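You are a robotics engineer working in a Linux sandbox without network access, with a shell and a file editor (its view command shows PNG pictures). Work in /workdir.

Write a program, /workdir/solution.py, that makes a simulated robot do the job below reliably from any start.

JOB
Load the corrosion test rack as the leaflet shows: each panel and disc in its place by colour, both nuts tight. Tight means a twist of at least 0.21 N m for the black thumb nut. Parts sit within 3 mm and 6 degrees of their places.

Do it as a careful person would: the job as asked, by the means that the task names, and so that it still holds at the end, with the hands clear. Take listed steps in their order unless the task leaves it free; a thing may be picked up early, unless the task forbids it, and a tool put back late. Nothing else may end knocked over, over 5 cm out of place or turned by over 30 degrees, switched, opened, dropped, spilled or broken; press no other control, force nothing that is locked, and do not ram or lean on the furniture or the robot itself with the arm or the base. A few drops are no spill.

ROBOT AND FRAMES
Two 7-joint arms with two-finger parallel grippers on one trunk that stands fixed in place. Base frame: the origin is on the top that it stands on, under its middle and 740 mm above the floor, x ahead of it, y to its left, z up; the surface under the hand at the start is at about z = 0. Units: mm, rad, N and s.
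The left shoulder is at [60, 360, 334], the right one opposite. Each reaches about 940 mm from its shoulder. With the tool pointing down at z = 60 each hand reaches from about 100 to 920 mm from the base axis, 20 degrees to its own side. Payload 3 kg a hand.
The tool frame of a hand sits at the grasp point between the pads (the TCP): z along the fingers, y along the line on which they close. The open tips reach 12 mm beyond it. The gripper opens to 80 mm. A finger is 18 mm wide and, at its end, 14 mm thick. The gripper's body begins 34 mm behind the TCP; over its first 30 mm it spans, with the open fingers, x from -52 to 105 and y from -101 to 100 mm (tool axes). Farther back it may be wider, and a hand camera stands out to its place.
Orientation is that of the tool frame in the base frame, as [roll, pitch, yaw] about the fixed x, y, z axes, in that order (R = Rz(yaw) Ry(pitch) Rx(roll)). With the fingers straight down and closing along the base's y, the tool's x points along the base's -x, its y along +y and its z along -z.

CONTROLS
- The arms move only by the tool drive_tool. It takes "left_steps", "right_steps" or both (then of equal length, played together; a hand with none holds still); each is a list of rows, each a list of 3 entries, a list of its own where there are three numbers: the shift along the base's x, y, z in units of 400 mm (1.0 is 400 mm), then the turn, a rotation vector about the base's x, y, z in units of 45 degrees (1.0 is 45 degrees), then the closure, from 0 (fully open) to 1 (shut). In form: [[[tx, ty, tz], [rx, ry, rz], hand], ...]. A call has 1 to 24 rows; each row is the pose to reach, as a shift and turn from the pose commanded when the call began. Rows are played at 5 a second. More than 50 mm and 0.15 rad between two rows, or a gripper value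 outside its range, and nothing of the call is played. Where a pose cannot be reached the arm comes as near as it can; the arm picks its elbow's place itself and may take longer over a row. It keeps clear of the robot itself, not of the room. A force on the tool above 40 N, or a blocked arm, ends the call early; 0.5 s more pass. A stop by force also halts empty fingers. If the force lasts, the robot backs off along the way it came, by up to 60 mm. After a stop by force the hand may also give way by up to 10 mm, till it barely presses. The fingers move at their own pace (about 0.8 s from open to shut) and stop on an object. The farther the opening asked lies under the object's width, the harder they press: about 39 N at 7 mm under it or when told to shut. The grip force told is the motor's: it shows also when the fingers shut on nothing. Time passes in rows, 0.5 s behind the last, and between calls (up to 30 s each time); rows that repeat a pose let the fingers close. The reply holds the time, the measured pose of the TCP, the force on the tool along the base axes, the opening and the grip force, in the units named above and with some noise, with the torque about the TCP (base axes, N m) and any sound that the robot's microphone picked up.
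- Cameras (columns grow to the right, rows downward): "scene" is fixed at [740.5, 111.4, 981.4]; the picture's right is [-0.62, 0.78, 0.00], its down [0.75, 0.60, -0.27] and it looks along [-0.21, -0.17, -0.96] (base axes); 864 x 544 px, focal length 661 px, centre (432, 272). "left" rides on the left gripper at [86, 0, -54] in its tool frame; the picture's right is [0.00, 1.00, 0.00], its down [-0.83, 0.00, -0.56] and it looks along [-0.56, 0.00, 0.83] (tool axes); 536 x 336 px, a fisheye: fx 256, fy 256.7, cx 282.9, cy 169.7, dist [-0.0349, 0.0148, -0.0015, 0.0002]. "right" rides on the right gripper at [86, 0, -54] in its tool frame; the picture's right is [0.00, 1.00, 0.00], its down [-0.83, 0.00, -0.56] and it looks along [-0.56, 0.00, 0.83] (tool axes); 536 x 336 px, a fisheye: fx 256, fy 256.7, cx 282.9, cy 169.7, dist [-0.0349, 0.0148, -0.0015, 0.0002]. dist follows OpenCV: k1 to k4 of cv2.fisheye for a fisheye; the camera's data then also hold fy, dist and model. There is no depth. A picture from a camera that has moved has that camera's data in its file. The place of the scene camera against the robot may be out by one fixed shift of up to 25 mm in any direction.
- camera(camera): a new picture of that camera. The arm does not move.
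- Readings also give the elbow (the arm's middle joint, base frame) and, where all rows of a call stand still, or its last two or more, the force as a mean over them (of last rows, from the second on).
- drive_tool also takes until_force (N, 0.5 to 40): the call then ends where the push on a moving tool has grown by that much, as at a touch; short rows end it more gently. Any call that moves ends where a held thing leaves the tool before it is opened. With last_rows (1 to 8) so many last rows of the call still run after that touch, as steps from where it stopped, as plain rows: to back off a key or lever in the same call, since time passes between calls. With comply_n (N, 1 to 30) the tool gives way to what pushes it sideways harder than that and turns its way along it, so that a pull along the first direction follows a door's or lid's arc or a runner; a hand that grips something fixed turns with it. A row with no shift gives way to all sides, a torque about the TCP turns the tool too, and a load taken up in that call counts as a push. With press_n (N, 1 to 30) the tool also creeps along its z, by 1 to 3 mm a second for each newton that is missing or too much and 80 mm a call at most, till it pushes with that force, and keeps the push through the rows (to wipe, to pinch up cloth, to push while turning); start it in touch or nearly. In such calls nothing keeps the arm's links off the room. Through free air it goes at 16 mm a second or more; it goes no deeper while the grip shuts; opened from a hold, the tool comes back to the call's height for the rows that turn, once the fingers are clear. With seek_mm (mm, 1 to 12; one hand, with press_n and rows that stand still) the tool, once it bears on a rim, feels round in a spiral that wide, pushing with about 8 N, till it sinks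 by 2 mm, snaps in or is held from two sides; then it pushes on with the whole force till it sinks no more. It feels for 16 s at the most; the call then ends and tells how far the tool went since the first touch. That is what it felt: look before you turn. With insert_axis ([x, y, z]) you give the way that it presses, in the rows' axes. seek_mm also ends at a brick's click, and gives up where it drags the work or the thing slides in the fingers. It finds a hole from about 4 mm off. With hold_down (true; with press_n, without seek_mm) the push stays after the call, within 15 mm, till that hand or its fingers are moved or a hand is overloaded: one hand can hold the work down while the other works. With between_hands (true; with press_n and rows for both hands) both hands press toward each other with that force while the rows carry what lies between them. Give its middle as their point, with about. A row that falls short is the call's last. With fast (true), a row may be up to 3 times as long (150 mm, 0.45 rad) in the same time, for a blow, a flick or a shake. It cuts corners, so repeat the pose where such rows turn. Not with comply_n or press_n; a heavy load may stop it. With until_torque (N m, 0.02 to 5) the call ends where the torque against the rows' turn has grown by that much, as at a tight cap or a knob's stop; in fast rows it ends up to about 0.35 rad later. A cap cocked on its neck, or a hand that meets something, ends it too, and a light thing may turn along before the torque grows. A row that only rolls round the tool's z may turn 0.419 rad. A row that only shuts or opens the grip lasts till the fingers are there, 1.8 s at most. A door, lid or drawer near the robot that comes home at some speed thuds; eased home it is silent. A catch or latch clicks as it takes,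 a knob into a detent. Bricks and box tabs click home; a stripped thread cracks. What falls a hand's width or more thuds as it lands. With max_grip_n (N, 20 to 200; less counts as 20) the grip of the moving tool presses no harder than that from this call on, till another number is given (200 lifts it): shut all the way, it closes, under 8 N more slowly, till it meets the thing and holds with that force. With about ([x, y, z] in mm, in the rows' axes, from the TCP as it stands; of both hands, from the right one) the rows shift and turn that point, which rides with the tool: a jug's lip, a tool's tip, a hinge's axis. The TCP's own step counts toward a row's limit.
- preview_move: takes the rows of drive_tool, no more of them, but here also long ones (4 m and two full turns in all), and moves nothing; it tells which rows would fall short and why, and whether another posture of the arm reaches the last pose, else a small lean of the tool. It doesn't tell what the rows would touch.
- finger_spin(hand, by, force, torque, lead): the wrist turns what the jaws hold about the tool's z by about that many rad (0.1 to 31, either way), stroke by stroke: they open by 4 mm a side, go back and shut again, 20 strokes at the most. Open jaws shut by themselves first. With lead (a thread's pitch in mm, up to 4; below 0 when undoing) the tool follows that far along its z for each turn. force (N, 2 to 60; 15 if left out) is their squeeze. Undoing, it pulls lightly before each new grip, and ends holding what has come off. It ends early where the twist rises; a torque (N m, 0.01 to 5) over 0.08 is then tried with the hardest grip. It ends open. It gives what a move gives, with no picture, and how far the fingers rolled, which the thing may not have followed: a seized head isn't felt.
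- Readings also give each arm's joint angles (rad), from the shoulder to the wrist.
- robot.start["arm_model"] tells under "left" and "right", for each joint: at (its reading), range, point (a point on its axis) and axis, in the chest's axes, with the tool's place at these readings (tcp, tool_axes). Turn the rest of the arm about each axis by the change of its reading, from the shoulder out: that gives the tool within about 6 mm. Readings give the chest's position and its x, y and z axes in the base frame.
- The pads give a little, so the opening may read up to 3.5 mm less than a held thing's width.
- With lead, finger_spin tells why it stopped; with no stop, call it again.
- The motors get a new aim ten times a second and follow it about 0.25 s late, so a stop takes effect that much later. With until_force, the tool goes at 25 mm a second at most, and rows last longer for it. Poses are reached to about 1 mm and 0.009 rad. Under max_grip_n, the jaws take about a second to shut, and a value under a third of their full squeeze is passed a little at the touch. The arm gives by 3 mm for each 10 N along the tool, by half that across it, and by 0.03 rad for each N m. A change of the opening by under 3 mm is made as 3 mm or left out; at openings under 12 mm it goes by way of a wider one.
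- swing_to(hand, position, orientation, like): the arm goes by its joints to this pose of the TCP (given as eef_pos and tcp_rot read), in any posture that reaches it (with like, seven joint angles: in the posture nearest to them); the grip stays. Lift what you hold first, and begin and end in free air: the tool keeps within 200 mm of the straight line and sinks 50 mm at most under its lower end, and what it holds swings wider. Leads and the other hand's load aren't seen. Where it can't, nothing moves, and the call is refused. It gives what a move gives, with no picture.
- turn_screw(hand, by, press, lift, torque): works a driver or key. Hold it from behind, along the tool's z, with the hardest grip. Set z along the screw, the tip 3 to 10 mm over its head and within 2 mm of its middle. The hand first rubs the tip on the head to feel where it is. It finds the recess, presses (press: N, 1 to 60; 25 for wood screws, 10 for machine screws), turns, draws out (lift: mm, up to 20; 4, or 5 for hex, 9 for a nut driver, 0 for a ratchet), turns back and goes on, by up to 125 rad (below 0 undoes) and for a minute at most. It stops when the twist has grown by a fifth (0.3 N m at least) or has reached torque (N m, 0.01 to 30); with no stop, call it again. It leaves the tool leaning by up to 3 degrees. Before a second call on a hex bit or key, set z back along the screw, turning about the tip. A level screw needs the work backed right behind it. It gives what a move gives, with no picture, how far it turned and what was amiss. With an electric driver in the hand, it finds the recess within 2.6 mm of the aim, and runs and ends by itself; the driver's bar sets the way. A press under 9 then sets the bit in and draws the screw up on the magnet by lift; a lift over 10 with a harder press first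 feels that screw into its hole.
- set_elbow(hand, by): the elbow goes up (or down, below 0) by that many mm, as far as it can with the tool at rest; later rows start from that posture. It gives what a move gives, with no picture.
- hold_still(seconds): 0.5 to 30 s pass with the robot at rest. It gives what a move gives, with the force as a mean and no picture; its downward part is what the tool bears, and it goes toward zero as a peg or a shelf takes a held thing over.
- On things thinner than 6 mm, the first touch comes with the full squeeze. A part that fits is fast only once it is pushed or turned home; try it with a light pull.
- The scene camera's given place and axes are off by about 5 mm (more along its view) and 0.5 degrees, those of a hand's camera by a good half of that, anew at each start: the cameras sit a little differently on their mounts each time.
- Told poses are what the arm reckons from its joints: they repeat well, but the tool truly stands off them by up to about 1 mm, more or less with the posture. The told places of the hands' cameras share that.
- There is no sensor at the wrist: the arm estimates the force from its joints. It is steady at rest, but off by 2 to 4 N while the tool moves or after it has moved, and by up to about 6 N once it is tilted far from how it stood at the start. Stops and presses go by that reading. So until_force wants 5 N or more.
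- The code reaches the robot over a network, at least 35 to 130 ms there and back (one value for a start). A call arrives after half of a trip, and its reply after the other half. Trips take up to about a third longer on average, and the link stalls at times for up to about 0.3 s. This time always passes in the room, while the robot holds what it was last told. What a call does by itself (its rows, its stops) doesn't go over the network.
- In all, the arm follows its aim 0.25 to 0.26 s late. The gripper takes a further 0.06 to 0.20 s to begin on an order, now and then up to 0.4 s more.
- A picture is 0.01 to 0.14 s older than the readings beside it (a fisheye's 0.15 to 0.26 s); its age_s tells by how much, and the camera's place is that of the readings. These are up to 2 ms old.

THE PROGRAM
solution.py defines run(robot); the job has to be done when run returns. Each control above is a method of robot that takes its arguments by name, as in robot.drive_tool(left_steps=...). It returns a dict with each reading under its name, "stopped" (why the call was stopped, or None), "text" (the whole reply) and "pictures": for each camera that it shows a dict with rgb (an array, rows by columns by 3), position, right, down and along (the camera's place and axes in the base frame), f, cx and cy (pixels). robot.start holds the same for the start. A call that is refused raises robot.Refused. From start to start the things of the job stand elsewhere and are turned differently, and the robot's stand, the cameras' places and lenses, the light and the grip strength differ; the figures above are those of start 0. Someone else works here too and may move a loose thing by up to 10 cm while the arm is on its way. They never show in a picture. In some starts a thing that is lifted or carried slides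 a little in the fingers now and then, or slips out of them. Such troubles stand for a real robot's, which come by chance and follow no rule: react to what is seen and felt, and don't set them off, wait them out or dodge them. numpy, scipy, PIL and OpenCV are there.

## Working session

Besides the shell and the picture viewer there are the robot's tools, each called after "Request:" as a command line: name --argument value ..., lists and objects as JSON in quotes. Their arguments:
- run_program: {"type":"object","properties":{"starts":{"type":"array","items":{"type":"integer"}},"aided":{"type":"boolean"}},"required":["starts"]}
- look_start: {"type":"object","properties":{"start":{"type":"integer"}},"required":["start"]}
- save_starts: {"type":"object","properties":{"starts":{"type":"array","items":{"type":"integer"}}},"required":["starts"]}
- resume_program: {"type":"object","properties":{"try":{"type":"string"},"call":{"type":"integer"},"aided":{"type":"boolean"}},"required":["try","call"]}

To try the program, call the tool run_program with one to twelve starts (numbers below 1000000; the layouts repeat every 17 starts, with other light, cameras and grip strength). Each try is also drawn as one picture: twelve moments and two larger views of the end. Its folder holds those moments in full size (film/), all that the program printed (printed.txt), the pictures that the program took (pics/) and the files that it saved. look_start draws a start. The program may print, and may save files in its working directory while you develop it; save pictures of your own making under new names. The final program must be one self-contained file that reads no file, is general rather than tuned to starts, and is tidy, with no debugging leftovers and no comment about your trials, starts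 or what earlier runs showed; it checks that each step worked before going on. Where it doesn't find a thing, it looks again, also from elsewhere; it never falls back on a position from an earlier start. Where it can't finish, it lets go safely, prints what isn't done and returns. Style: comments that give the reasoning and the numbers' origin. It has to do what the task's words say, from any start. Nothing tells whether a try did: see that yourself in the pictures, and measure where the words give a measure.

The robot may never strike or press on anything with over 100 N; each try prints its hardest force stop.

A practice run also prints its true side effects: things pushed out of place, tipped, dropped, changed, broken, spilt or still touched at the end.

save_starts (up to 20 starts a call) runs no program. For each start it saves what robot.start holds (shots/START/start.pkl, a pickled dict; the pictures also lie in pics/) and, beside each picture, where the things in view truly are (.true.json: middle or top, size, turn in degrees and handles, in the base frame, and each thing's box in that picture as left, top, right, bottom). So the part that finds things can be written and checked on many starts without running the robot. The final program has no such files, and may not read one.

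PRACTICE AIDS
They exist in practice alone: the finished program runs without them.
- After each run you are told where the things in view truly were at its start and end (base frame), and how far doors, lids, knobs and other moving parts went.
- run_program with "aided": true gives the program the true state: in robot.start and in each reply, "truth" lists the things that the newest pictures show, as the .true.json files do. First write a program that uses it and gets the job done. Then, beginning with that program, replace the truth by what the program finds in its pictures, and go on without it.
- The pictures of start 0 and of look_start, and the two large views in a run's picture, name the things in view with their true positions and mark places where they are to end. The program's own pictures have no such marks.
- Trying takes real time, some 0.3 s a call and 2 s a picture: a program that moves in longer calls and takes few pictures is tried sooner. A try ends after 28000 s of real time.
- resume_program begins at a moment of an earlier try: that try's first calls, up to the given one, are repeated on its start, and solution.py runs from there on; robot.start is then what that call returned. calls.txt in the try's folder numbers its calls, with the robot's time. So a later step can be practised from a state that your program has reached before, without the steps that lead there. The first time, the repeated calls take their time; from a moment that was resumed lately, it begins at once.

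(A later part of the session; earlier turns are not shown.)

Request:
run_program --starts '[34,35,36,37,38,39,40,41,44,47,48,49]' --aided true

```text
start 34: the program crashed; ended at 1 s after 1 calls; force stops 0; side effects: none; picture: runs/009_start34/film.png
truly, at the start (base frame, mm): steel disc middle [465.0, -246.0, 20.0], turned 90.0 degrees; nylon spacer middle [400.0, -402.0, 8.0], turned -45.0 degrees; copper disc middle [390.0, -312.0, 20.0], turned 90.0 degrees; nylon spacer middle [548.0, -297.0, 16.0], turned -133.0 degrees; brass disc middle [390.0, -180.0, 20.0], turned 90.0 degrees; nylon spacer middle [651.0, -318.0, 16.0], turned -135.0 degrees; steel disc middle [465.0, -312.0, 20.0], turned 90.0 degrees; nylon spacer middle [579.0, -349.0, 16.0], turned -101.0 degrees; copper disc middle [465.0, -180.0, 20.0], turned 90.0 degrees; nylon spacer middle [684.0, -247.0, 9.0], turned -86.0 degrees; brass disc middle [390.0, -246.0, 20.0], turned 90.0 degrees; nylon spacer middle [585.0, -242.0, 16.0], turned 155.0 degrees; red scribed panel middle [385.0, 300.0, 48.0], turned 90.0 degrees; white scribed panel middle [460.0, 215.0, 48.0], turned 90.0 degrees; blue scribed panel middle [385.0, 215.0, 48.0], turned 90.0 degrees; green scribed panel middle [460.0, 300.0, 48.0], turned 90.0 degrees
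truly, at the end (base frame, mm): steel disc middle [465.0, -246.0, 20.0], turned 90.0 degrees; nylon spacer middle [400.0, -402.0, 8.0], turned -45.0 degrees; copper disc middle [390.0, -312.0, 20.0], turned 90.0 degrees; nylon spacer middle [548.0, -297.0, 16.0], turned -133.0 degrees; brass disc middle [390.0, -180.0, 20.0], turned 90.0 degrees; nylon spacer middle [651.0, -318.0, 16.0], turned -135.0 degrees; steel disc middle [465.0, -312.0, 20.0], turned 90.0 degrees; nylon spacer middle [579.0, -349.0, 16.0], turned -101.0 degrees; copper disc middle [465.0, -180.0, 20.0], turned 90.0 degrees; nylon spacer middle [684.0, -247.0, 9.0], turned -86.0 degrees; brass disc middle [390.0, -246.0, 20.0], turned 90.0 degrees; nylon spacer middle [585.0, -242.0, 16.0], turned 155.0 degrees; red scribed panel middle [385.0, 300.0, 48.0], turned 90.0 degrees; white scribed panel middle [460.0, 215.0, 48.0], turned 90.0 degrees; blue scribed panel middle [385.0, 215.0, 48.0], turned 90.0 degrees; green scribed panel middle [460.0, 300.0, 48.0], turned 90.0 degrees
45.602175854384896 -45.466366934558216
mat [505. -15.   0.] z[0. 0. 1.] h-2.00
#1 drive_tool REFUSED -0.0012499999999999734 is not a number from 0 to 1
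Traceback (most recent call last):
  File "solution.py", line 724, in run
    other.move(*other.course(other.aim,park[other],140,BULK))
    ~~~~~~~~~~^^^^^^^^^^^^^^^^^^^^^^^^^^^^^^^^^^^^^^^^^^^^^^^
  File "solution.py", line 662, in move
    return self.drive(rows[1:] + rows[-1:], **options)
           ~~~~~~~~~~^^^^^^^^^^^^^^^^^^^^^^^^^^^^^^^^^
  File "solution.py", line 647, in drive
    self.note(self.robot.drive_tool(**{self.side + "_steps": self.rows(now)}, **options))
              ~~~~~~~~~~~~~~~~~~~~~^^^^^^^^^^^^^^^^^^^^^^^^^^^^^^^^^^^^^^^^^^^^^^^^^^^^^
  File "solution.py", line 684, in call
    try: r = f(**kw)
             ~^^^^^^
Refused: -0.0012499999999999734 is not a number from 0 to 1

start 35: the program ran to its end; ended at 66 s after 48 calls; force stops 0; side effects: none; picture: runs/009_start35/film.png
truly, at the start (base frame, mm): steel disc middle [573.0, -199.0, 20.0], turned 135.0 degrees; nylon spacer middle [590.0, -350.0, 8.0], turned -154.0 degrees; copper disc middle [567.0, -298.0, 20.0], turned 135.0 degrees; nylon spacer middle [645.0, -47.0, 16.0], turned 153.0 degrees; brass disc middle [474.0, -205.0, 20.0], turned 135.0 degrees; nylon spacer middle [722.0, -305.0, 8.0], turned 141.0 degrees; steel disc middle [620.0, -245.0, 20.0], turned 135.0 degrees; nylon spacer middle [678.0, -2.0, 8.0], turned 56.0 degrees; copper disc middle [527.0, -152.0, 20.0], turned 135.0 degrees; nylon spacer middle [696.0, -59.0, 16.0], turned 111.0 degrees; brass disc middle [520.0, -252.0, 20.0], turned 135.0 degrees; nylon spacer middle [724.0, -181.0, 16.0], turned 132.0 degrees; red scribed panel middle [131.0, 131.0, 48.0], turned 135.0 degrees; white scribed panel middle [244.0, 124.0, 48.0], turned 135.0 degrees; blue scribed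 panel middle [191.0, 71.0, 48.0], turned 135.0 degrees; green scribed panel middle [184.0, 184.0, 48.0], turned 135.0 degrees
truly, at the end (base frame, mm): steel disc middle [573.0, -199.0, 20.0], turned 135.0 degrees; nylon spacer middle [590.0, -350.0, 8.0], turned -154.0 degrees; copper disc middle [567.0, -298.0, 20.0], turned 135.0 degrees; nylon spacer middle [645.0, -47.0, 16.0], turned 153.0 degrees; brass disc middle [474.0, -205.0, 20.0], turned 135.0 degrees; nylon spacer middle [722.0, -305.0, 8.0], turned 141.0 degrees; steel disc middle [620.0, -245.0, 20.0], turned 135.0 degrees; nylon spacer middle [678.0, -2.0, 8.0], turned 56.0 degrees; copper disc middle [527.0, -152.0, 20.0], turned 135.0 degrees; nylon spacer middle [696.0, -59.0, 16.0], turned 111.0 degrees; brass disc middle [520.0, -252.0, 20.0], turned 135.0 degrees; nylon spacer middle [724.0, -181.0, 16.0], turned 132.0 degrees; red scribed panel middle [131.0, 131.0, 48.0], turned 135.0 degrees; white scribed panel middle [244.0, 124.0, 48.0], turned 135.0 degrees; blue scribed panel middle [191.0, 71.0, 48.0], turned 135.0 degrees; green scribed panel middle [184.0, 184.0, 48.0], turned 135.0 degrees
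 8.0 mm and 0.628 rad; another posture of the arm reaches the last pose)
#23 preview_move {} left hand would fall short: row 8, 9, 10 (row 8: the arm would meet the robot's body; short by 6.0 mm and 0.75 rad; another posture of the arm reaches the last pose)
#24 preview_move {} left hand would fall short: row 9, 10, 11 (row 9: the arm would meet the robot's body; short by 4.0 mm and 0.559 rad; another posture of the arm reaches the last pose)
#25 preview_move {} left hand would fall short: row 9, 10, 11 (row 9: the arm would meet the robot's body; short by 3.0 mm and 0.611 rad; another posture of the arm reaches the last pose)
#26 preview_move {} left hand would fall short: row 9, 10 (row 9: the arm would meet the robot's body; short by 2.0 mm and 0.401 rad; another posture of the arm reaches the last pose)
#27 preview_move {} every row is in reach
  vantage 135 -45
#28 t39.8 drive l n24  p[349.7, 358.2, 222.6] F[0.9, 2.1, 0.8] T0.07 gap80.0/0.0  
#29 t42.0 drive l n8  p[337.6, 330.1, 196.8] F[0.0, 2.4, 1.2] T0.16 gap80.0/0.1  
#30 camera left
#31 preview_move {} left hand would fall short: row 13, 14 (row 13: joint 2, 7 at its end (1 is at the shoulder); short by 1.0 mm and 0.803 rad; another posture of the arm reaches the last pose)
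#32 preview_move {} left hand would fall short: row 12, 13, 14, 15 (row 12: joint 2, 7 at its end (1 is at the shoulder); short by 1.0 mm and 1.239 rad; another posture of the arm reaches the last pose)
#33 preview_move {} every row is in reach
  vantage -45 0
#34 t47.5 drive l n24  p[270.9, 241.7, 262.3] F[-0.2, -0.1, 0.4] T-0.13 gap80.0/0.0  
#35 t50.5 drive l n12  p[242.3, 202.8, 289.6] F[1.3, 2.3, -0.7] T0.08 gap80.0/0.1  
#36 camera left
#37 preview_move {} every row is in reach
  vantage 0 0
#38 t53.4 drive l n11  p[375.1, 69.4, 290.0] F[-0.9, 0.9, -0.8] T0.05 gap80.0/0.1  
#39 camera left
#40 preview_move {} every row is in reach
  vantage 0 0
#41 t57.1 drive l n15  p[404.2, -22.4, 154.1] F[-0.5, 1.7, 0.5] T0.01 gap80.0/0.1  
#42 camera left
#43 preview_move {} every row is in reach
  vantage 0 0
#44 t61.4 drive l n18  p[411.5, 24.3, 153.5] F[-0.3, -0.3, 0.7] T-0.04 gap80.0/0.0  
#45 camera left
#46 preview_move {} every row is in reach
  vantage 0 0
#47 t65.6 drive l n18  p[398.8, -21.5, 154.4] F[-0.3, -0.1, 0.6] T0.19 gap80.0/0.1  
#48 camera left
mount [1.08 0.9  5.77] [-0.19 -0.05  0.53] rack [ 3.9333e+02 -1.8750e+01 -2.3000e-01] z[-0.003 -0.     1.   ] h44.61 [np.float64(0.59), np.float64(0.62), np.float64(0.64)]

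start 36: the program ran to its end; ended at 67 s after 49 calls; force stops 0; side effects: none; picture: runs/009_start36/film.png
truly, at the start (base frame, mm): steel disc middle [573.0, -199.0, 20.0], turned 135.0 degrees; nylon spacer middle [736.0, -334.0, 8.0], turned 82.0 degrees; copper disc middle [567.0, -298.0, 20.0], turned 135.0 degrees; nylon spacer middle [586.0, -117.0, 16.0], turned -54.0 degrees; brass disc middle [474.0, -205.0, 20.0], turned 135.0 degrees; nylon spacer middle [742.0, -264.0, 8.0], turned -141.0 degrees; steel disc middle [620.0, -245.0, 20.0], turned 135.0 degrees; nylon spacer middle [721.0, -87.0, 16.0], turned -78.0 degrees; copper disc middle [527.0, -152.0, 20.0], turned 135.0 degrees; nylon spacer middle [654.0, -1.0, 16.0], turned -155.0 degrees; brass disc middle [520.0, -252.0, 20.0], turned 135.0 degrees; nylon spacer middle [736.0, -204.0, 8.0], turned 49.0 degrees; red scribed panel middle [131.0, 131.0, 48.0], turned 135.0 degrees; white scribed panel middle [244.0, 124.0, 48.0], turned 135.0 degrees; blue scribed panel middle [191.0, 71.0, 48.0], turned 135.0 degrees; green scribed panel middle [184.0, 184.0, 48.0], turned 135.0 degrees
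truly, at the end (base frame, mm): steel disc middle [573.0, -199.0, 20.0], turned 135.0 degrees; nylon spacer middle [736.0, -334.0, 8.0], turned 82.0 degrees; copper disc middle [567.0, -298.0, 20.0], turned 135.0 degrees; nylon spacer middle [586.0, -117.0, 16.0], turned -54.0 degrees; brass disc middle [474.0, -205.0, 20.0], turned 135.0 degrees; nylon spacer middle [742.0, -264.0, 8.0], turned -141.0 degrees; steel disc middle [620.0, -245.0, 20.0], turned 135.0 degrees; nylon spacer middle [721.0, -87.0, 16.0], turned -78.0 degrees; copper disc middle [527.0, -152.0, 20.0], turned 135.0 degrees; nylon spacer middle [654.0, -1.0, 16.0], turned -155.0 degrees; brass disc middle [520.0, -252.0, 20.0], turned 135.0 degrees; nylon spacer middle [736.0, -204.0, 8.0], turned 49.0 degrees; red scribed panel middle [131.0, 131.0, 48.0], turned 135.0 degrees; white scribed panel middle [244.0, 124.0, 48.0], turned 135.0 degrees; blue scribed panel middle [191.0, 71.0, 48.0], turned 135.0 degrees; green scribed panel middle [184.0, 184.0, 48.0], turned 135.0 degrees
0 mm and 0.716 rad; another posture of the arm reaches the last pose)
#24 preview_move {} left hand would fall short: row 9, 10, 11 (row 9: the arm would meet the robot's body; short by 3.0 mm and 0.471 rad; another posture of the arm reaches the last pose)
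#25 preview_move {} left hand would fall short: row 9, 10, 11 (row 9: the arm would meet the robot's body; short by 3.0 mm and 0.593 rad; another posture of the arm reaches the last pose)
#26 preview_move {} left hand would fall short: row 10, 11 (row 10: the arm would meet the robot's body; short by 1.0 mm and 0.279 rad; another posture of the arm reaches the last pose)
#27 preview_move {} left hand would fall short: row 9, 10 (row 9: joint 2, 7 at its end (1 is at the shoulder); short by 1.0 mm and 0.07 rad; another posture of the arm reaches the last pose)
#28 preview_move {} every row is in reach
  vantage 150 -45
#29 t42.2 drive l n24  p[363.3, 398.1, 202.2] F[-0.3, 0.2, 2.3] T-0.02 gap79.9/0.1  
#30 t43.4 drive l n3  p[361.9, 394.6, 196.6] F[0.6, 0.1, 2.2] T-0.05 gap79.9/0.2  
#31 camera left
#32 preview_move {} left hand would fall short: row 13, 14, 15 (row 13: joint 2, 7 at its end (1 is at the shoulder); short by 1.0 mm and 0.785 rad; another posture of the arm reaches the last pose)
#33 preview_move {} left hand would fall short: row 13, 14 (row 13: joint 2, 7 at its end (1 is at the shoulder); short by 1.0 mm and 0.698 rad; another posture of the arm reaches the last pose)
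#34 preview_move {} every row is in reach
  vantage -30 0
#35 t49.3 drive l n24  p[299.8, 262.0, 262.7] F[0.6, 2.0, 1.2] T-0.07 gap79.9/0.0  
#36 t51.7 drive l n9  p[270.1, 209.5, 289.5] F[-0.2, 0.2, 1.5] T-0.07 gap79.9/0.0  
#37 camera left
#38 preview_move {} every row is in reach
  vantage 0 0
#39 t54.4 drive l n9  p[398.1, 75.5, 289.3] F[-0.2, -1.0, 1.7] T-0.06 gap79.9/0.1  
#40 camera left
#41 preview_move {} every row is in reach
  vantage 0 0
#42 t58.2 drive l n15  p[404.2, -24.0, 154.3] F[0.2, 1.5, 1.8] T0.03 gap79.9/0.1  
#43 camera left
#44 preview_move {} every row is in reach
  vantage 0 0
#45 t62.7 drive l n18  p[410.8, 23.4, 153.2] F[-0.9, 0.0, 0.9] T-0.01 gap79.9/0.0  
#46 camera left
#47 preview_move {} every row is in reach
  vantage 0 0
#48 t67.1 drive l n18  p[398.3, -19.9, 153.9] F[-0.9, 0.5, 0.3] T-0.06 gap79.9/0.0  
#49 camera left
mount [-0.22  2.61  2.14] [-0.02 -0.05  0.35] rack [ 3.927e+02 -1.696e+01 -1.300e-01] z[-0.002 -0.001  1.   ] h44.73 [np.float64(0.63), np.float64(0.63), np.float64(0.64)]

start 37: the program ran to its end; ended at 53 s after 39 calls; force stops 0; side effects: none; picture: runs/009_start37/film.png
truly, at the start (base frame, mm): steel disc middle [465.0, -446.0, 20.0], turned 90.0 degrees; nylon spacer middle [548.0, -542.0, 16.0], turned 126.0 degrees; copper disc middle [390.0, -512.0, 20.0], turned 90.0 degrees; nylon spacer middle [608.0, -562.0, 8.0], turned -19.0 degrees; brass disc middle [390.0, -380.0, 20.0], turned 90.0 degrees; nylon spacer middle [461.0, -627.0, 8.0], turned -66.0 degrees; steel disc middle [465.0, -512.0, 20.0], turned 90.0 degrees; nylon spacer middle [625.0, -457.0, 16.0], turned -9.0 degrees; copper disc middle [465.0, -380.0, 20.0], turned 90.0 degrees; nylon spacer middle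 [580.0, -607.0, 8.0], turned 86.0 degrees; brass disc middle [390.0, -446.0, 20.0], turned 90.0 degrees; nylon spacer middle [515.0, -420.0, 16.0], turned 31.0 degrees; red scribed panel middle [385.0, 100.0, 48.0], turned 90.0 degrees; white scribed panel middle [460.0, 15.0, 48.0], turned 90.0 degrees; blue scribed panel middle [385.0, 15.0, 48.0], turned 90.0 degrees; green scribed panel middle [460.0, 100.0, 48.0], turned 90.0 degrees
truly, at the end (base frame, mm): steel disc middle [465.0, -446.0, 20.0], turned 90.0 degrees; nylon spacer middle [548.0, -542.0, 16.0], turned 126.0 degrees; copper disc middle [390.0, -512.0, 20.0], turned 90.0 degrees; nylon spacer middle [608.0, -562.0, 8.0], turned -19.0 degrees; brass disc middle [390.0, -380.0, 20.0], turned 90.0 degrees; nylon spacer middle [461.0, -627.0, 8.0], turned -66.0 degrees; steel disc middle [465.0, -512.0, 20.0], turned 90.0 degrees; nylon spacer middle [625.0, -457.0, 16.0], turned -9.0 degrees; copper disc middle [465.0, -380.0, 20.0], turned 90.0 degrees; nylon spacer middle [580.0, -607.0, 8.0], turned 86.0 degrees; brass disc middle [390.0, -446.0, 20.0], turned 90.0 degrees; nylon spacer middle [515.0, -420.0, 16.0], turned 31.0 degrees; red scribed panel middle [385.0, 100.0, 48.0], turned 90.0 degrees; white scribed panel middle [460.0, 15.0, 48.0], turned 90.0 degrees; blue scribed panel middle [385.0, 15.0, 48.0], turned 90.0 degrees; green scribed panel middle [460.0, 100.0, 48.0], turned 90.0 degrees
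0] T0.19 gap79.9/0.1  
#2 preview_move {} every row is in reach
  vantage 0 0
#3 t7.5 drive r n12  p[508.8, -664.0, 288.5] F[-2.1, 0.8, 0.0] T-0.09 gap79.9/0.0  
#4 camera right
#5 preview_move {} every row is in reach
  vantage 0 0
#6 t10.0 drive r n9  p[515.2, -484.0, 289.5] F[-0.5, -1.9, 0.5] T-0.34 gap79.9/0.0  
#7 camera right
#8 preview_move {} every row is in reach
  vantage 0 0
#9 t12.5 drive r n9  p[521.8, -304.7, 289.2] F[-0.7, -1.8, 0.8] T-0.24 gap79.9/0.0  
#10 camera right
rack [ 4.6342e+02 -1.8962e+02 -3.9000e-01] z[-0.    -0.001  1.   ] h0.20 0.584967507580259
#11 preview_move {} every row is in reach
  vantage 0 0
#12 t16.1 drive r n9  p[477.4, -189.3, 154.8] F[-0.2, -1.3, 0.3] T-0.13 gap79.9/0.1  
#13 camera right
#14 preview_move {} every row is in reach
  vantage 0 0
#15 t20.4 drive r n18  p[460.9, -235.1, 153.3] F[0.0, 2.3, 2.4] T0.12 gap79.9/0.1  
#16 camera right
#17 preview_move {} every row is in reach
  vantage 0 0
#18 t24.7 drive r n18  p[469.0, -190.1, 153.7] F[-0.2, -1.2, 0.6] T0.08 gap79.9/0.0  
#19 camera right
mount [-0.54  0.51  0.63] [-0.02  0.1  -0.02] rack [ 4.6466e+02 -1.9025e+02 -2.5000e-01] z[-0.004  0.001  1.   ] h0.16 [np.float64(0.58), np.float64(0.6), np.float64(0.68)]
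#20 t31.7 drive r n24  p[396.0, -461.8, 298.5] F[0.7, 1.8, -1.0] T0.01 gap79.9/0.0  
#21 t33.7 drive r n7  p[379.8, -519.9, 330.5] F[0.8, 0.8, -2.3] T0.09 gap79.9/0.2  
#22 preview_move {} every row is in reach
  vantage 0 0
#23 t36.9 drive l n12  p[538.3, 213.4, 289.6] F[-1.4, 1.2, -1.3] T0.15 gap79.9/0.1  
#24 camera left
#25 preview_move {} every row is in reach
  vantage 0 0
#26 t39.4 drive l n9  p[532.0, 34.3, 290.2] F[-2.3, 1.3, -0.1] T0.19 gap79.9/0.0  
#27 camera left
#28 preview_move {} every row is in reach
  vantage 0 0
#29 t41.9 drive l n9  p[525.7, -145.8, 289.6] F[-1.4, 2.2, 0.2] T0.14 gap79.9/0.0  
#30 camera left
#31 preview_move {} every row is in reach
  vantage 0 0
#32 t44.0 drive l n7  p[475.0, -195.8, 154.3] F[-3.0, 1.7, 0.0] T0.14 gap79.9/0.0  
#33 camera left
#34 preview_move {} every row is in reach
  vantage 0 0
#35 t48.3 drive l n18  p[487.4, -149.4, 153.4] F[-2.0, 1.8, -0.2] T0.07 gap79.9/0.2  
#36 camera left
#37 preview_move {} every row is in reach
  vantage 0 0
#38 t52.6 drive l n18  p[471.7, -194.4, 154.2] F[-1.2, 2.1, -1.2] T-0.03 gap79.9/0.1  
#39 camera left
mount [1.52 0.39 3.03] [-0.12  0.18  0.09] rack [ 466.11 -189.4    -0.48] z[-0.004 -0.     1.   ] h-0.02 [np.float64(0.61), np.float64(0.64), np.float64(0.69)]

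start 38: the program ran to its end; ended at 51 s after 39 calls; force stops 0; side effects: none; picture: runs/009_start38/film.png
truly, at the start (base frame, mm): steel disc middle [465.0, -346.0, 20.0], turned 90.0 degrees; nylon spacer middle [384.0, -462.0, 8.0], turned 170.0 degrees; copper disc middle [390.0, -412.0, 20.0], turned 90.0 degrees; nylon spacer middle [648.0, -311.0, 16.0], turned 98.0 degrees; brass disc middle [390.0, -280.0, 20.0], turned 90.0 degrees; nylon spacer middle [561.0, -367.0, 16.0], turned 61.0 degrees; steel disc middle [465.0, -412.0, 20.0], turned 90.0 degrees; nylon spacer middle [653.0, -449.0, 16.0], turned 58.0 degrees; copper disc middle [465.0, -280.0, 20.0], turned 90.0 degrees; nylon spacer middle [393.0, -512.0, 8.0], turned 45.0 degrees; brass disc middle [390.0, -346.0, 20.0], turned 90.0 degrees; nylon spacer middle [453.0, -509.0, 8.0], turned 73.0 degrees; red scribed panel middle [385.0, 200.0, 48.0], turned 90.0 degrees; white scribed panel middle [460.0, 115.0, 48.0], turned 90.0 degrees; blue scribed panel middle [385.0, 115.0, 48.0], turned 90.0 degrees; green scribed panel middle [460.0, 200.0, 48.0], turned 90.0 degrees
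truly, at the end (base frame, mm): steel disc middle [465.0, -346.0, 20.0], turned 90.0 degrees; nylon spacer middle [384.0, -462.0, 8.0], turned 170.0 degrees; copper disc middle [390.0, -412.0, 20.0], turned 90.0 degrees; nylon spacer middle [648.0, -311.0, 16.0], turned 98.0 degrees; brass disc middle [390.0, -280.0, 20.0], turned 90.0 degrees; nylon spacer middle [561.0, -367.0, 16.0], turned 61.0 degrees; steel disc middle [465.0, -412.0, 20.0], turned 90.0 degrees; nylon spacer middle [653.0, -449.0, 16.0], turned 58.0 degrees; copper disc middle [465.0, -280.0, 20.0], turned 90.0 degrees; nylon spacer middle [393.0, -512.0, 8.0], turned 45.0 degrees; brass disc middle [390.0, -346.0, 20.0], turned 90.0 degrees; nylon spacer middle [453.0, -509.0, 8.0], turned 73.0 degrees; red scribed panel middle [385.0, 200.0, 48.0], turned 90.0 degrees; white scribed panel middle [460.0, 115.0, 48.0], turned 90.0 degrees; blue scribed panel middle [385.0, 115.0, 48.0], turned 90.0 degrees; green scribed panel middle [460.0, 200.0, 48.0], turned 90.0 degrees
.0, -1.0] T0.03 gap80.0/0.0  
#2 preview_move {} every row is in reach
  vantage 0 0
#3 t6.9 drive r n9  p[484.2, -535.5, 289.2] F[1.3, 0.1, 1.7] T-0.05 gap80.0/0.0  
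#4 camera right
#5 preview_move {} every row is in reach
  vantage 0 0
#6 t9.4 drive r n9  p[490.2, -355.1, 288.7] F[0.8, -0.3, -0.2] T-0.14 gap80.0/0.0  
#7 camera right
#8 preview_move {} every row is in reach
  vantage 0 0
#9 t12.0 drive r n9  p[496.3, -175.5, 288.8] F[1.7, -1.0, 1.2] T-0.05 gap80.0/0.1  
#10 camera right
rack [466.5  -93.45   0.7 ] z[-0.001  0.     1.   ] h-0.10 0.5938140268088715
#11 preview_move {} every row is in reach
  vantage 0 0
#12 t15.1 drive r n7  p[480.4, -91.7, 154.4] F[2.7, -0.3, -0.6] T-0.09 gap80.0/0.0  
#13 camera right
#14 preview_move {} every row is in reach
  vantage 0 0
#15 t19.4 drive r n18  p[471.9, -138.3, 152.8] F[1.0, 1.0, 0.9] T-0.16 gap80.0/0.1  
#16 camera right
#17 preview_move {} every row is in reach
  vantage 0 0
#18 t23.7 drive r n18  p[472.7, -93.1, 155.1] F[-0.7, -0.2, 0.8] T-0.03 gap80.0/0.1  
#19 camera right
mount [ 0.86 -1.23  3.3 ] [0.28 0.36 0.16] rack [ 4.6497e+02 -9.0330e+01 -3.8000e-01] z[-0.004  0.002  1.   ] h-0.16 [np.float64(0.58), np.float64(0.58), np.float64(0.64)]
#20 t30.7 drive r n24  p[396.0, -444.2, 299.2] F[0.7, 1.6, 0.1] T-0.09 gap80.0/0.0  
#21 t32.7 drive r n7  p[380.1, -519.3, 329.4] F[-0.9, 1.0, 1.4] T-0.02 gap80.0/0.1  
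#22 preview_move {} every row is in reach
  vantage 0 0
#23 t35.1 drive l n9  p[514.5, 344.6, 289.2] F[0.2, -0.9, -2.0] T-0.09 gap80.0/0.1  
#24 camera left
#25 preview_move {} every row is in reach
  vantage 0 0
#26 t37.6 drive l n9  p[508.1, 165.0, 289.5] F[0.7, -0.1, 0.2] T0.03 gap80.0/0.0  
#27 camera left
#28 preview_move {} every row is in reach
  vantage 0 0
#29 t40.1 drive l n9  p[502.2, -14.8, 289.0] F[0.0, -1.5, -0.8] T-0.02 gap80.0/0.0  
#30 camera left
#31 preview_move {} every row is in reach
  vantage 0 0
#32 t42.2 drive l n7  p[477.7, -94.8, 154.6] F[1.5, -0.6, 0.7] T0.02 gap80.0/0.1  
#33 camera left
#34 preview_move {} every row is in reach
  vantage 0 0
#35 t46.5 drive l n18  p[484.4, -49.4, 153.6] F[-0.7, -0.2, 0.1] T0.09 gap80.0/0.1  
#36 camera left
#37 preview_move {} every row is in reach
  vantage 0 0
#38 t50.8 drive l n18  p[470.4, -93.7, 153.0] F[-1.2, -1.3, -1.5] T0.01 gap80.0/0.1  
#39 camera left
mount [-1.16 -2.01  1.89] [-0.08 -0.35  0.14] rack [ 4.648e+02 -9.104e+01  3.000e-02] z[-0.004  0.001  1.   ] h-0.29 [np.float64(0.58), np.float64(0.64), np.float64(0.66)]

start 39: the program ran to its end; ended at 63 s after 48 calls; force stops 0; side effects: none; picture: runs/009_start39/film.png
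truly, at the start (base frame, mm): steel disc middle [573.0, -199.0, 20.0], turned 135.0 degrees; nylon spacer middle [727.0, -109.0, 16.0], turned -85.0 degrees; copper disc middle [567.0, -298.0, 20.0], turned 135.0 degrees; nylon spacer middle [450.0, -263.0, 8.0], turned 101.0 degrees; brass disc middle [474.0, -205.0, 20.0], turned 135.0 degrees; nylon spacer middle [736.0, -232.0, 8.0], turned -8.0 degrees; steel disc middle [620.0, -245.0, 20.0], turned 135.0 degrees; nylon spacer middle [619.0, 30.0, 16.0], turned -102.0 degrees; copper disc middle [527.0, -152.0, 20.0], turned 135.0 degrees; nylon spacer middle [701.0, -369.0, 8.0], turned -158.0 degrees; brass disc middle [520.0, -252.0, 20.0], turned 135.0 degrees; nylon spacer middle [653.0, -113.0, 16.0], turned -129.0 degrees; red scribed panel middle [131.0, 131.0, 48.0], turned 135.0 degrees; white scribed panel middle [244.0, 124.0, 48.0], turned 135.0 degrees; blue scribed panel middle [191.0, 71.0, 48.0], turned 135.0 degrees; green scribed panel middle [184.0, 184.0, 48.0], turned 135.0 degrees
truly, at the end (base frame, mm): steel disc middle [573.0, -199.0, 20.0], turned 135.0 degrees; nylon spacer middle [727.0, -109.0, 16.0], turned -85.0 degrees; copper disc middle [567.0, -298.0, 20.0], turned 135.0 degrees; nylon spacer middle [450.0, -263.0, 8.0], turned 101.0 degrees; brass disc middle [474.0, -205.0, 20.0], turned 135.0 degrees; nylon spacer middle [736.0, -232.0, 8.0], turned -8.0 degrees; steel disc middle [620.0, -245.0, 20.0], turned 135.0 degrees; nylon spacer middle [619.0, 30.0, 16.0], turned -102.0 degrees; copper disc middle [527.0, -152.0, 20.0], turned 135.0 degrees; nylon spacer middle [701.0, -369.0, 8.0], turned -158.0 degrees; brass disc middle [520.0, -252.0, 20.0], turned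 135.0 degrees; nylon spacer middle [653.0, -113.0, 16.0], turned -129.0 degrees; red scribed panel middle [131.0, 131.0, 48.0], turned 135.0 degrees; white scribed panel middle [244.0, 124.0, 48.0], turned 135.0 degrees; blue scribed panel middle [191.0, 71.0, 48.0], turned 135.0 degrees; green scribed panel middle [184.0, 184.0, 48.0], turned 135.0 degrees
 the shoulder); short by 6.0 mm and 0.576 rad; another posture of the arm reaches the last pose)
#23 preview_move {} left hand would fall short: row 8, 9, 10 (row 8: the arm would meet the robot's body; short by 6.0 mm and 0.716 rad; another posture of the arm reaches the last pose)
#24 preview_move {} left hand would fall short: row 9, 10, 11 (row 9: the arm would meet the robot's body; short by 3.0 mm and 0.489 rad; another posture of the arm reaches the last pose)
#25 preview_move {} left hand would fall short: row 9, 10, 11 (row 9: the arm would meet the robot's body; short by 3.0 mm and 0.593 rad; another posture of the arm reaches the last pose)
#26 preview_move {} left hand would fall short: row 10, 11 (row 10: the arm would meet the robot's body; short by 1.0 mm and 0.314 rad; another posture of the arm reaches the last pose)
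#27 preview_move {} left hand would fall short: row 9, 10 (row 9: joint 2, 7 at its end (1 is at the shoulder); short by 1.0 mm and 0.07 rad; another posture of the arm reaches the last pose)
#28 preview_move {} every row is in reach
  vantage 150 -45
#29 t39.3 drive l n24  p[353.5, 396.4, 202.5] F[0.2, -0.4, 2.7] T0.17 gap80.0/0.0  
#30 t40.4 drive l n3  p[351.4, 392.6, 197.0] F[-1.1, -1.0, 2.1] T0.07 gap80.0/0.1  
#31 camera left
#32 preview_move {} left hand would fall short: row 13, 14 (row 13: joint 2, 7 at its end (1 is at the shoulder); short by 1.0 mm and 0.681 rad; another posture of the arm reaches the last pose)
#33 preview_move {} every row is in reach
  vantage -30 0
#34 t46.0 drive l n24  p[290.1, 263.0, 262.3] F[0.9, 2.2, 1.0] T0.05 gap80.0/0.0  
#35 t48.3 drive l n9  p[260.7, 210.9, 289.0] F[0.3, -1.2, -1.5] T-0.03 gap80.0/0.1  
#36 camera left
#37 preview_move {} every row is in reach
  vantage 0 0
#38 t50.8 drive l n9  p[388.3, 76.9, 289.3] F[1.0, -0.6, 0.8] T0.08 gap80.0/0.0  
#39 camera left
#40 preview_move {} every row is in reach
  vantage 0 0
#41 t54.4 drive l n15  p[405.2, -22.7, 154.6] F[1.6, -0.6, -0.4] T0.12 gap80.0/0.0  
#42 camera left
#43 preview_move {} every row is in reach
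  vantage 0 0
#44 t58.7 drive l n18  p[410.0, 22.4, 153.8] F[-0.3, -1.5, 1.9] T0.23 gap80.0/0.1  
#45 camera left
#46 preview_move {} every row is in reach
  vantage 0 0
#47 t63.0 drive l n18  p[397.2, -20.6, 153.7] F[-2.2, -1.3, 1.1] T0.22 gap80.0/0.1  
#48 camera left
mount [1.27 2.94 2.54] [ 0.33  0.02 -0.  ] rack [390.56 -18.71  -0.97] z[-0.003 -0.001  1.   ] h44.52 [np.float64(0.59), np.float64(0.62), np.float64(0.62)]

start 40: the program ran to its end; ended at 55 s after 39 calls; force stops 0; side effects: none; picture: runs/009_start40/film.png
truly, at the start (base frame, mm): steel disc middle [465.0, -346.0, 20.0], turned 90.0 degrees; nylon spacer middle [638.0, -446.0, 16.0], turned 135.0 degrees; copper disc middle [390.0, -412.0, 20.0], turned 90.0 degrees; nylon spacer middle [622.0, -385.0, 16.0], turned 64.0 degrees; brass disc middle [390.0, -280.0, 20.0], turned 90.0 degrees; nylon spacer middle [630.0, -316.0, 16.0], turned -145.0 degrees; steel disc middle [465.0, -412.0, 20.0], turned 90.0 degrees; nylon spacer middle [412.0, -518.0, 8.0], turned -106.0 degrees; copper disc middle [465.0, -280.0, 20.0], turned 90.0 degrees; nylon spacer middle [643.0, -242.0, 16.0], turned 102.0 degrees; brass disc middle [390.0, -346.0, 20.0], turned 90.0 degrees; nylon spacer middle [553.0, -463.0, 8.0], turned 163.0 degrees; red scribed panel middle [385.0, 200.0, 48.0], turned 90.0 degrees; white scribed panel middle [460.0, 115.0, 48.0], turned 90.0 degrees; blue scribed panel middle [385.0, 115.0, 48.0], turned 90.0 degrees; green scribed panel middle [460.0, 200.0, 48.0], turned 90.0 degrees
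truly, at the end (base frame, mm): steel disc middle [465.0, -346.0, 20.0], turned 90.0 degrees; nylon spacer middle [638.0, -446.0, 16.0], turned 135.0 degrees; copper disc middle [390.0, -412.0, 20.0], turned 90.0 degrees; nylon spacer middle [622.0, -385.0, 16.0], turned 64.0 degrees; brass disc middle [390.0, -280.0, 20.0], turned 90.0 degrees; nylon spacer middle [630.0, -316.0, 16.0], turned -145.0 degrees; steel disc middle [465.0, -412.0, 20.0], turned 90.0 degrees; nylon spacer middle [412.0, -518.0, 8.0], turned -106.0 degrees; copper disc middle [465.0, -280.0, 20.0], turned 90.0 degrees; nylon spacer middle [643.0, -242.0, 16.0], turned 102.0 degrees; brass disc middle [390.0, -346.0, 20.0], turned 90.0 degrees; nylon spacer middle [553.0, -463.0, 8.0], turned 163.0 degrees; red scribed panel middle [385.0, 200.0, 48.0], turned 90.0 degrees; white scribed panel middle [460.0, 115.0, 48.0], turned 90.0 degrees; blue scribed panel middle [385.0, 115.0, 48.0], turned 90.0 degrees; green scribed panel middle [460.0, 200.0, 48.0], turned 90.0 degrees
F[0.8, -1.2, 0.3] T-0.1 gap80.0/0.0  
#2 preview_move {} every row is in reach
  vantage 0 0
#3 t7.2 drive r n9  p[503.1, -531.5, 289.5] F[1.2, 2.0, -0.6] T0.02 gap80.0/0.1  
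#4 camera right
#5 preview_move {} every row is in reach
  vantage 0 0
#6 t9.9 drive r n9  p[509.7, -351.4, 289.2] F[-0.2, 0.2, -0.2] T0.05 gap80.0/0.1  
#7 camera right
#8 preview_move {} every row is in reach
  vantage 0 0
#9 t12.7 drive r n9  p[516.0, -171.2, 289.5] F[0.0, -0.1, -0.1] T-0.05 gap80.0/0.1  
#10 camera right
rack [464.22 -87.8    1.69] z[ 0.001 -0.002  1.   ] h0.25 0.6333713127729252
#11 preview_move {} every row is in reach
  vantage 0 0
#12 t16.5 drive r n9  p[477.6, -86.2, 155.4] F[0.2, 0.1, -0.8] T0.0 gap80.0/0.0  
#13 camera right
#14 preview_move {} every row is in reach
  vantage 0 0
#15 t21.1 drive r n18  p[472.1, -133.3, 153.6] F[0.5, 0.3, -1.1] T-0.04 gap80.0/0.1  
#16 camera right
#17 preview_move {} every row is in reach
  vantage 0 0
#18 t25.6 drive r n18  p[471.0, -85.8, 155.4] F[0.8, -0.2, -0.1] T0.06 gap80.0/0.0  
#19 camera right
mount [-2.4  -0.43  4.16] [0.06 0.09 0.07] rack [ 4.6525e+02 -8.9740e+01 -3.6000e-01] z[-0.004  0.     1.   ] h0.14 [np.float64(0.59), np.float64(0.6), np.float64(0.68)]
#20 t32.7 drive r n24  p[395.7, -443.3, 298.4] F[0.8, -0.3, -0.5] T0.01 gap80.0/0.1  
#21 t34.8 drive r n7  p[380.0, -519.9, 330.4] F[1.7, 0.0, 0.4] T-0.11 gap80.0/0.1  
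#22 preview_move {} every row is in reach
  vantage 0 0
#23 t37.4 drive l n9  p[535.2, 348.4, 288.9] F[1.2, 0.5, 0.3] T0.07 gap80.0/0.1  
#24 camera left
#25 preview_move {} every row is in reach
  vantage 0 0
#26 t40.1 drive l n9  p[529.1, 169.4, 289.0] F[1.0, -1.0, -1.0] T0.07 gap80.0/0.1  
#27 camera left
#28 preview_move {} every row is in reach
  vantage 0 0
#29 t42.8 drive l n9  p[522.0, -11.1, 289.3] F[0.2, 0.1, 0.6] T-0.05 gap80.0/0.0  
#30 camera left
#31 preview_move {} every row is in reach
  vantage 0 0
#32 t45.6 drive l n9  p[477.9, -95.1, 154.6] F[-0.3, -0.5, -0.5] T-0.16 gap80.0/0.0  
#33 camera left
#34 preview_move {} every row is in reach
  vantage 0 0
#35 t50.1 drive l n18  p[483.0, -48.6, 153.4] F[0.2, -2.0, -0.6] T-0.01 gap80.0/0.1  
#36 camera left
#37 preview_move {} every row is in reach
  vantage 0 0
#38 t54.7 drive l n18  p[471.1, -92.1, 154.1] F[-0.2, 0.2, 1.0] T0.03 gap80.0/0.1  
#39 camera left
mount [-0.4   2.84  4.45] [-0.04 -0.08  0.12] rack [ 4.642e+02 -8.962e+01 -3.100e-01] z[-0.005  0.     1.   ] h-0.12 [np.float64(0.62), np.float64(0.67), np.float64(0.69)]

start 41: the program ran to its end; ended at 66 s after 49 calls; force stops 0; side effects: none; picture: runs/009_start41/film.png
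truly, at the start (base frame, mm): steel disc middle [573.0, -199.0, 20.0], turned 135.0 degrees; nylon spacer middle [746.0, -73.0, 8.0], turned -136.0 degrees; copper disc middle [567.0, -298.0, 20.0], turned 135.0 degrees; nylon spacer middle [723.0, -217.0, 8.0], turned -169.0 degrees; brass disc middle [474.0, -205.0, 20.0], turned 135.0 degrees; nylon spacer middle [615.0, -324.0, 8.0], turned -21.0 degrees; steel disc middle [620.0, -245.0, 20.0], turned 135.0 degrees; nylon spacer middle [703.0, -57.0, 16.0], turned -24.0 degrees; copper disc middle [527.0, -152.0, 20.0], turned 135.0 degrees; nylon spacer middle [644.0, -101.0, 16.0], turned -81.0 degrees; brass disc middle [520.0, -252.0, 20.0], turned 135.0 degrees; nylon spacer middle [679.0, -3.0, 9.0], turned -35.0 degrees; red scribed panel middle [131.0, 131.0, 48.0], turned 135.0 degrees; white scribed panel middle [244.0, 124.0, 48.0], turned 135.0 degrees; blue scribed panel middle [191.0, 71.0, 48.0], turned 135.0 degrees; green scribed panel middle [184.0, 184.0, 48.0], turned 135.0 degrees
truly, at the end (base frame, mm): steel disc middle [573.0, -199.0, 20.0], turned 135.0 degrees; nylon spacer middle [746.0, -73.0, 8.0], turned -136.0 degrees; copper disc middle [567.0, -298.0, 20.0], turned 135.0 degrees; nylon spacer middle [723.0, -217.0, 8.0], turned -169.0 degrees; brass disc middle [474.0, -205.0, 20.0], turned 135.0 degrees; nylon spacer middle [615.0, -324.0, 8.0], turned -21.0 degrees; steel disc middle [620.0, -245.0, 20.0], turned 135.0 degrees; nylon spacer middle [703.0, -57.0, 16.0], turned -24.0 degrees; copper disc middle [527.0, -152.0, 20.0], turned 135.0 degrees; nylon spacer middle [644.0, -101.0, 16.0], turned -81.0 degrees; brass disc middle [520.0, -252.0, 20.0], turned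 135.0 degrees; nylon spacer middle [679.0, -3.0, 9.0], turned -35.0 degrees; red scribed panel middle [131.0, 131.0, 48.0], turned 135.0 degrees; white scribed panel middle [244.0, 124.0, 48.0], turned 135.0 degrees; blue scribed panel middle [191.0, 71.0, 48.0], turned 135.0 degrees; green scribed panel middle [184.0, 184.0, 48.0], turned 135.0 degrees
); short by 8.0 mm and 0.646 rad; another posture of the arm reaches the last pose)
#24 preview_move {} left hand would fall short: row 8, 9, 10, 11 (row 8: the arm would meet the robot's body; short by 7.0 mm and 0.768 rad; another posture of the arm reaches the last pose)
#25 preview_move {} left hand would fall short: row 9, 10, 11 (row 9: the arm would meet the robot's body; short by 4.0 mm and 0.576 rad; another posture of the arm reaches the last pose)
#26 preview_move {} left hand would fall short: row 8, 9, 10 (row 8: the arm would meet the robot's body; short by 4.0 mm and 0.646 rad; another posture of the arm reaches the last pose)
#27 preview_move {} left hand would fall short: row 9, 10 (row 9: the arm would meet the robot's body; short by 2.0 mm and 0.436 rad; another posture of the arm reaches the last pose)
#28 preview_move {} every row is in reach
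  vantage 135 -45
#29 t39.5 drive l n24  p[344.9, 350.7, 221.5] F[-0.3, 0.6, 0.8] T0.07 gap79.9/0.0  
#30 t41.7 drive l n8  p[332.2, 321.2, 196.5] F[-0.7, 2.0, 2.2] T0.06 gap79.9/0.0  
#31 camera left
#32 preview_move {} left hand would fall short: row 13, 14 (row 13: joint 2, 7 at its end (1 is at the shoulder); short by 1.0 mm and 0.768 rad; another posture of the arm reaches the last pose)
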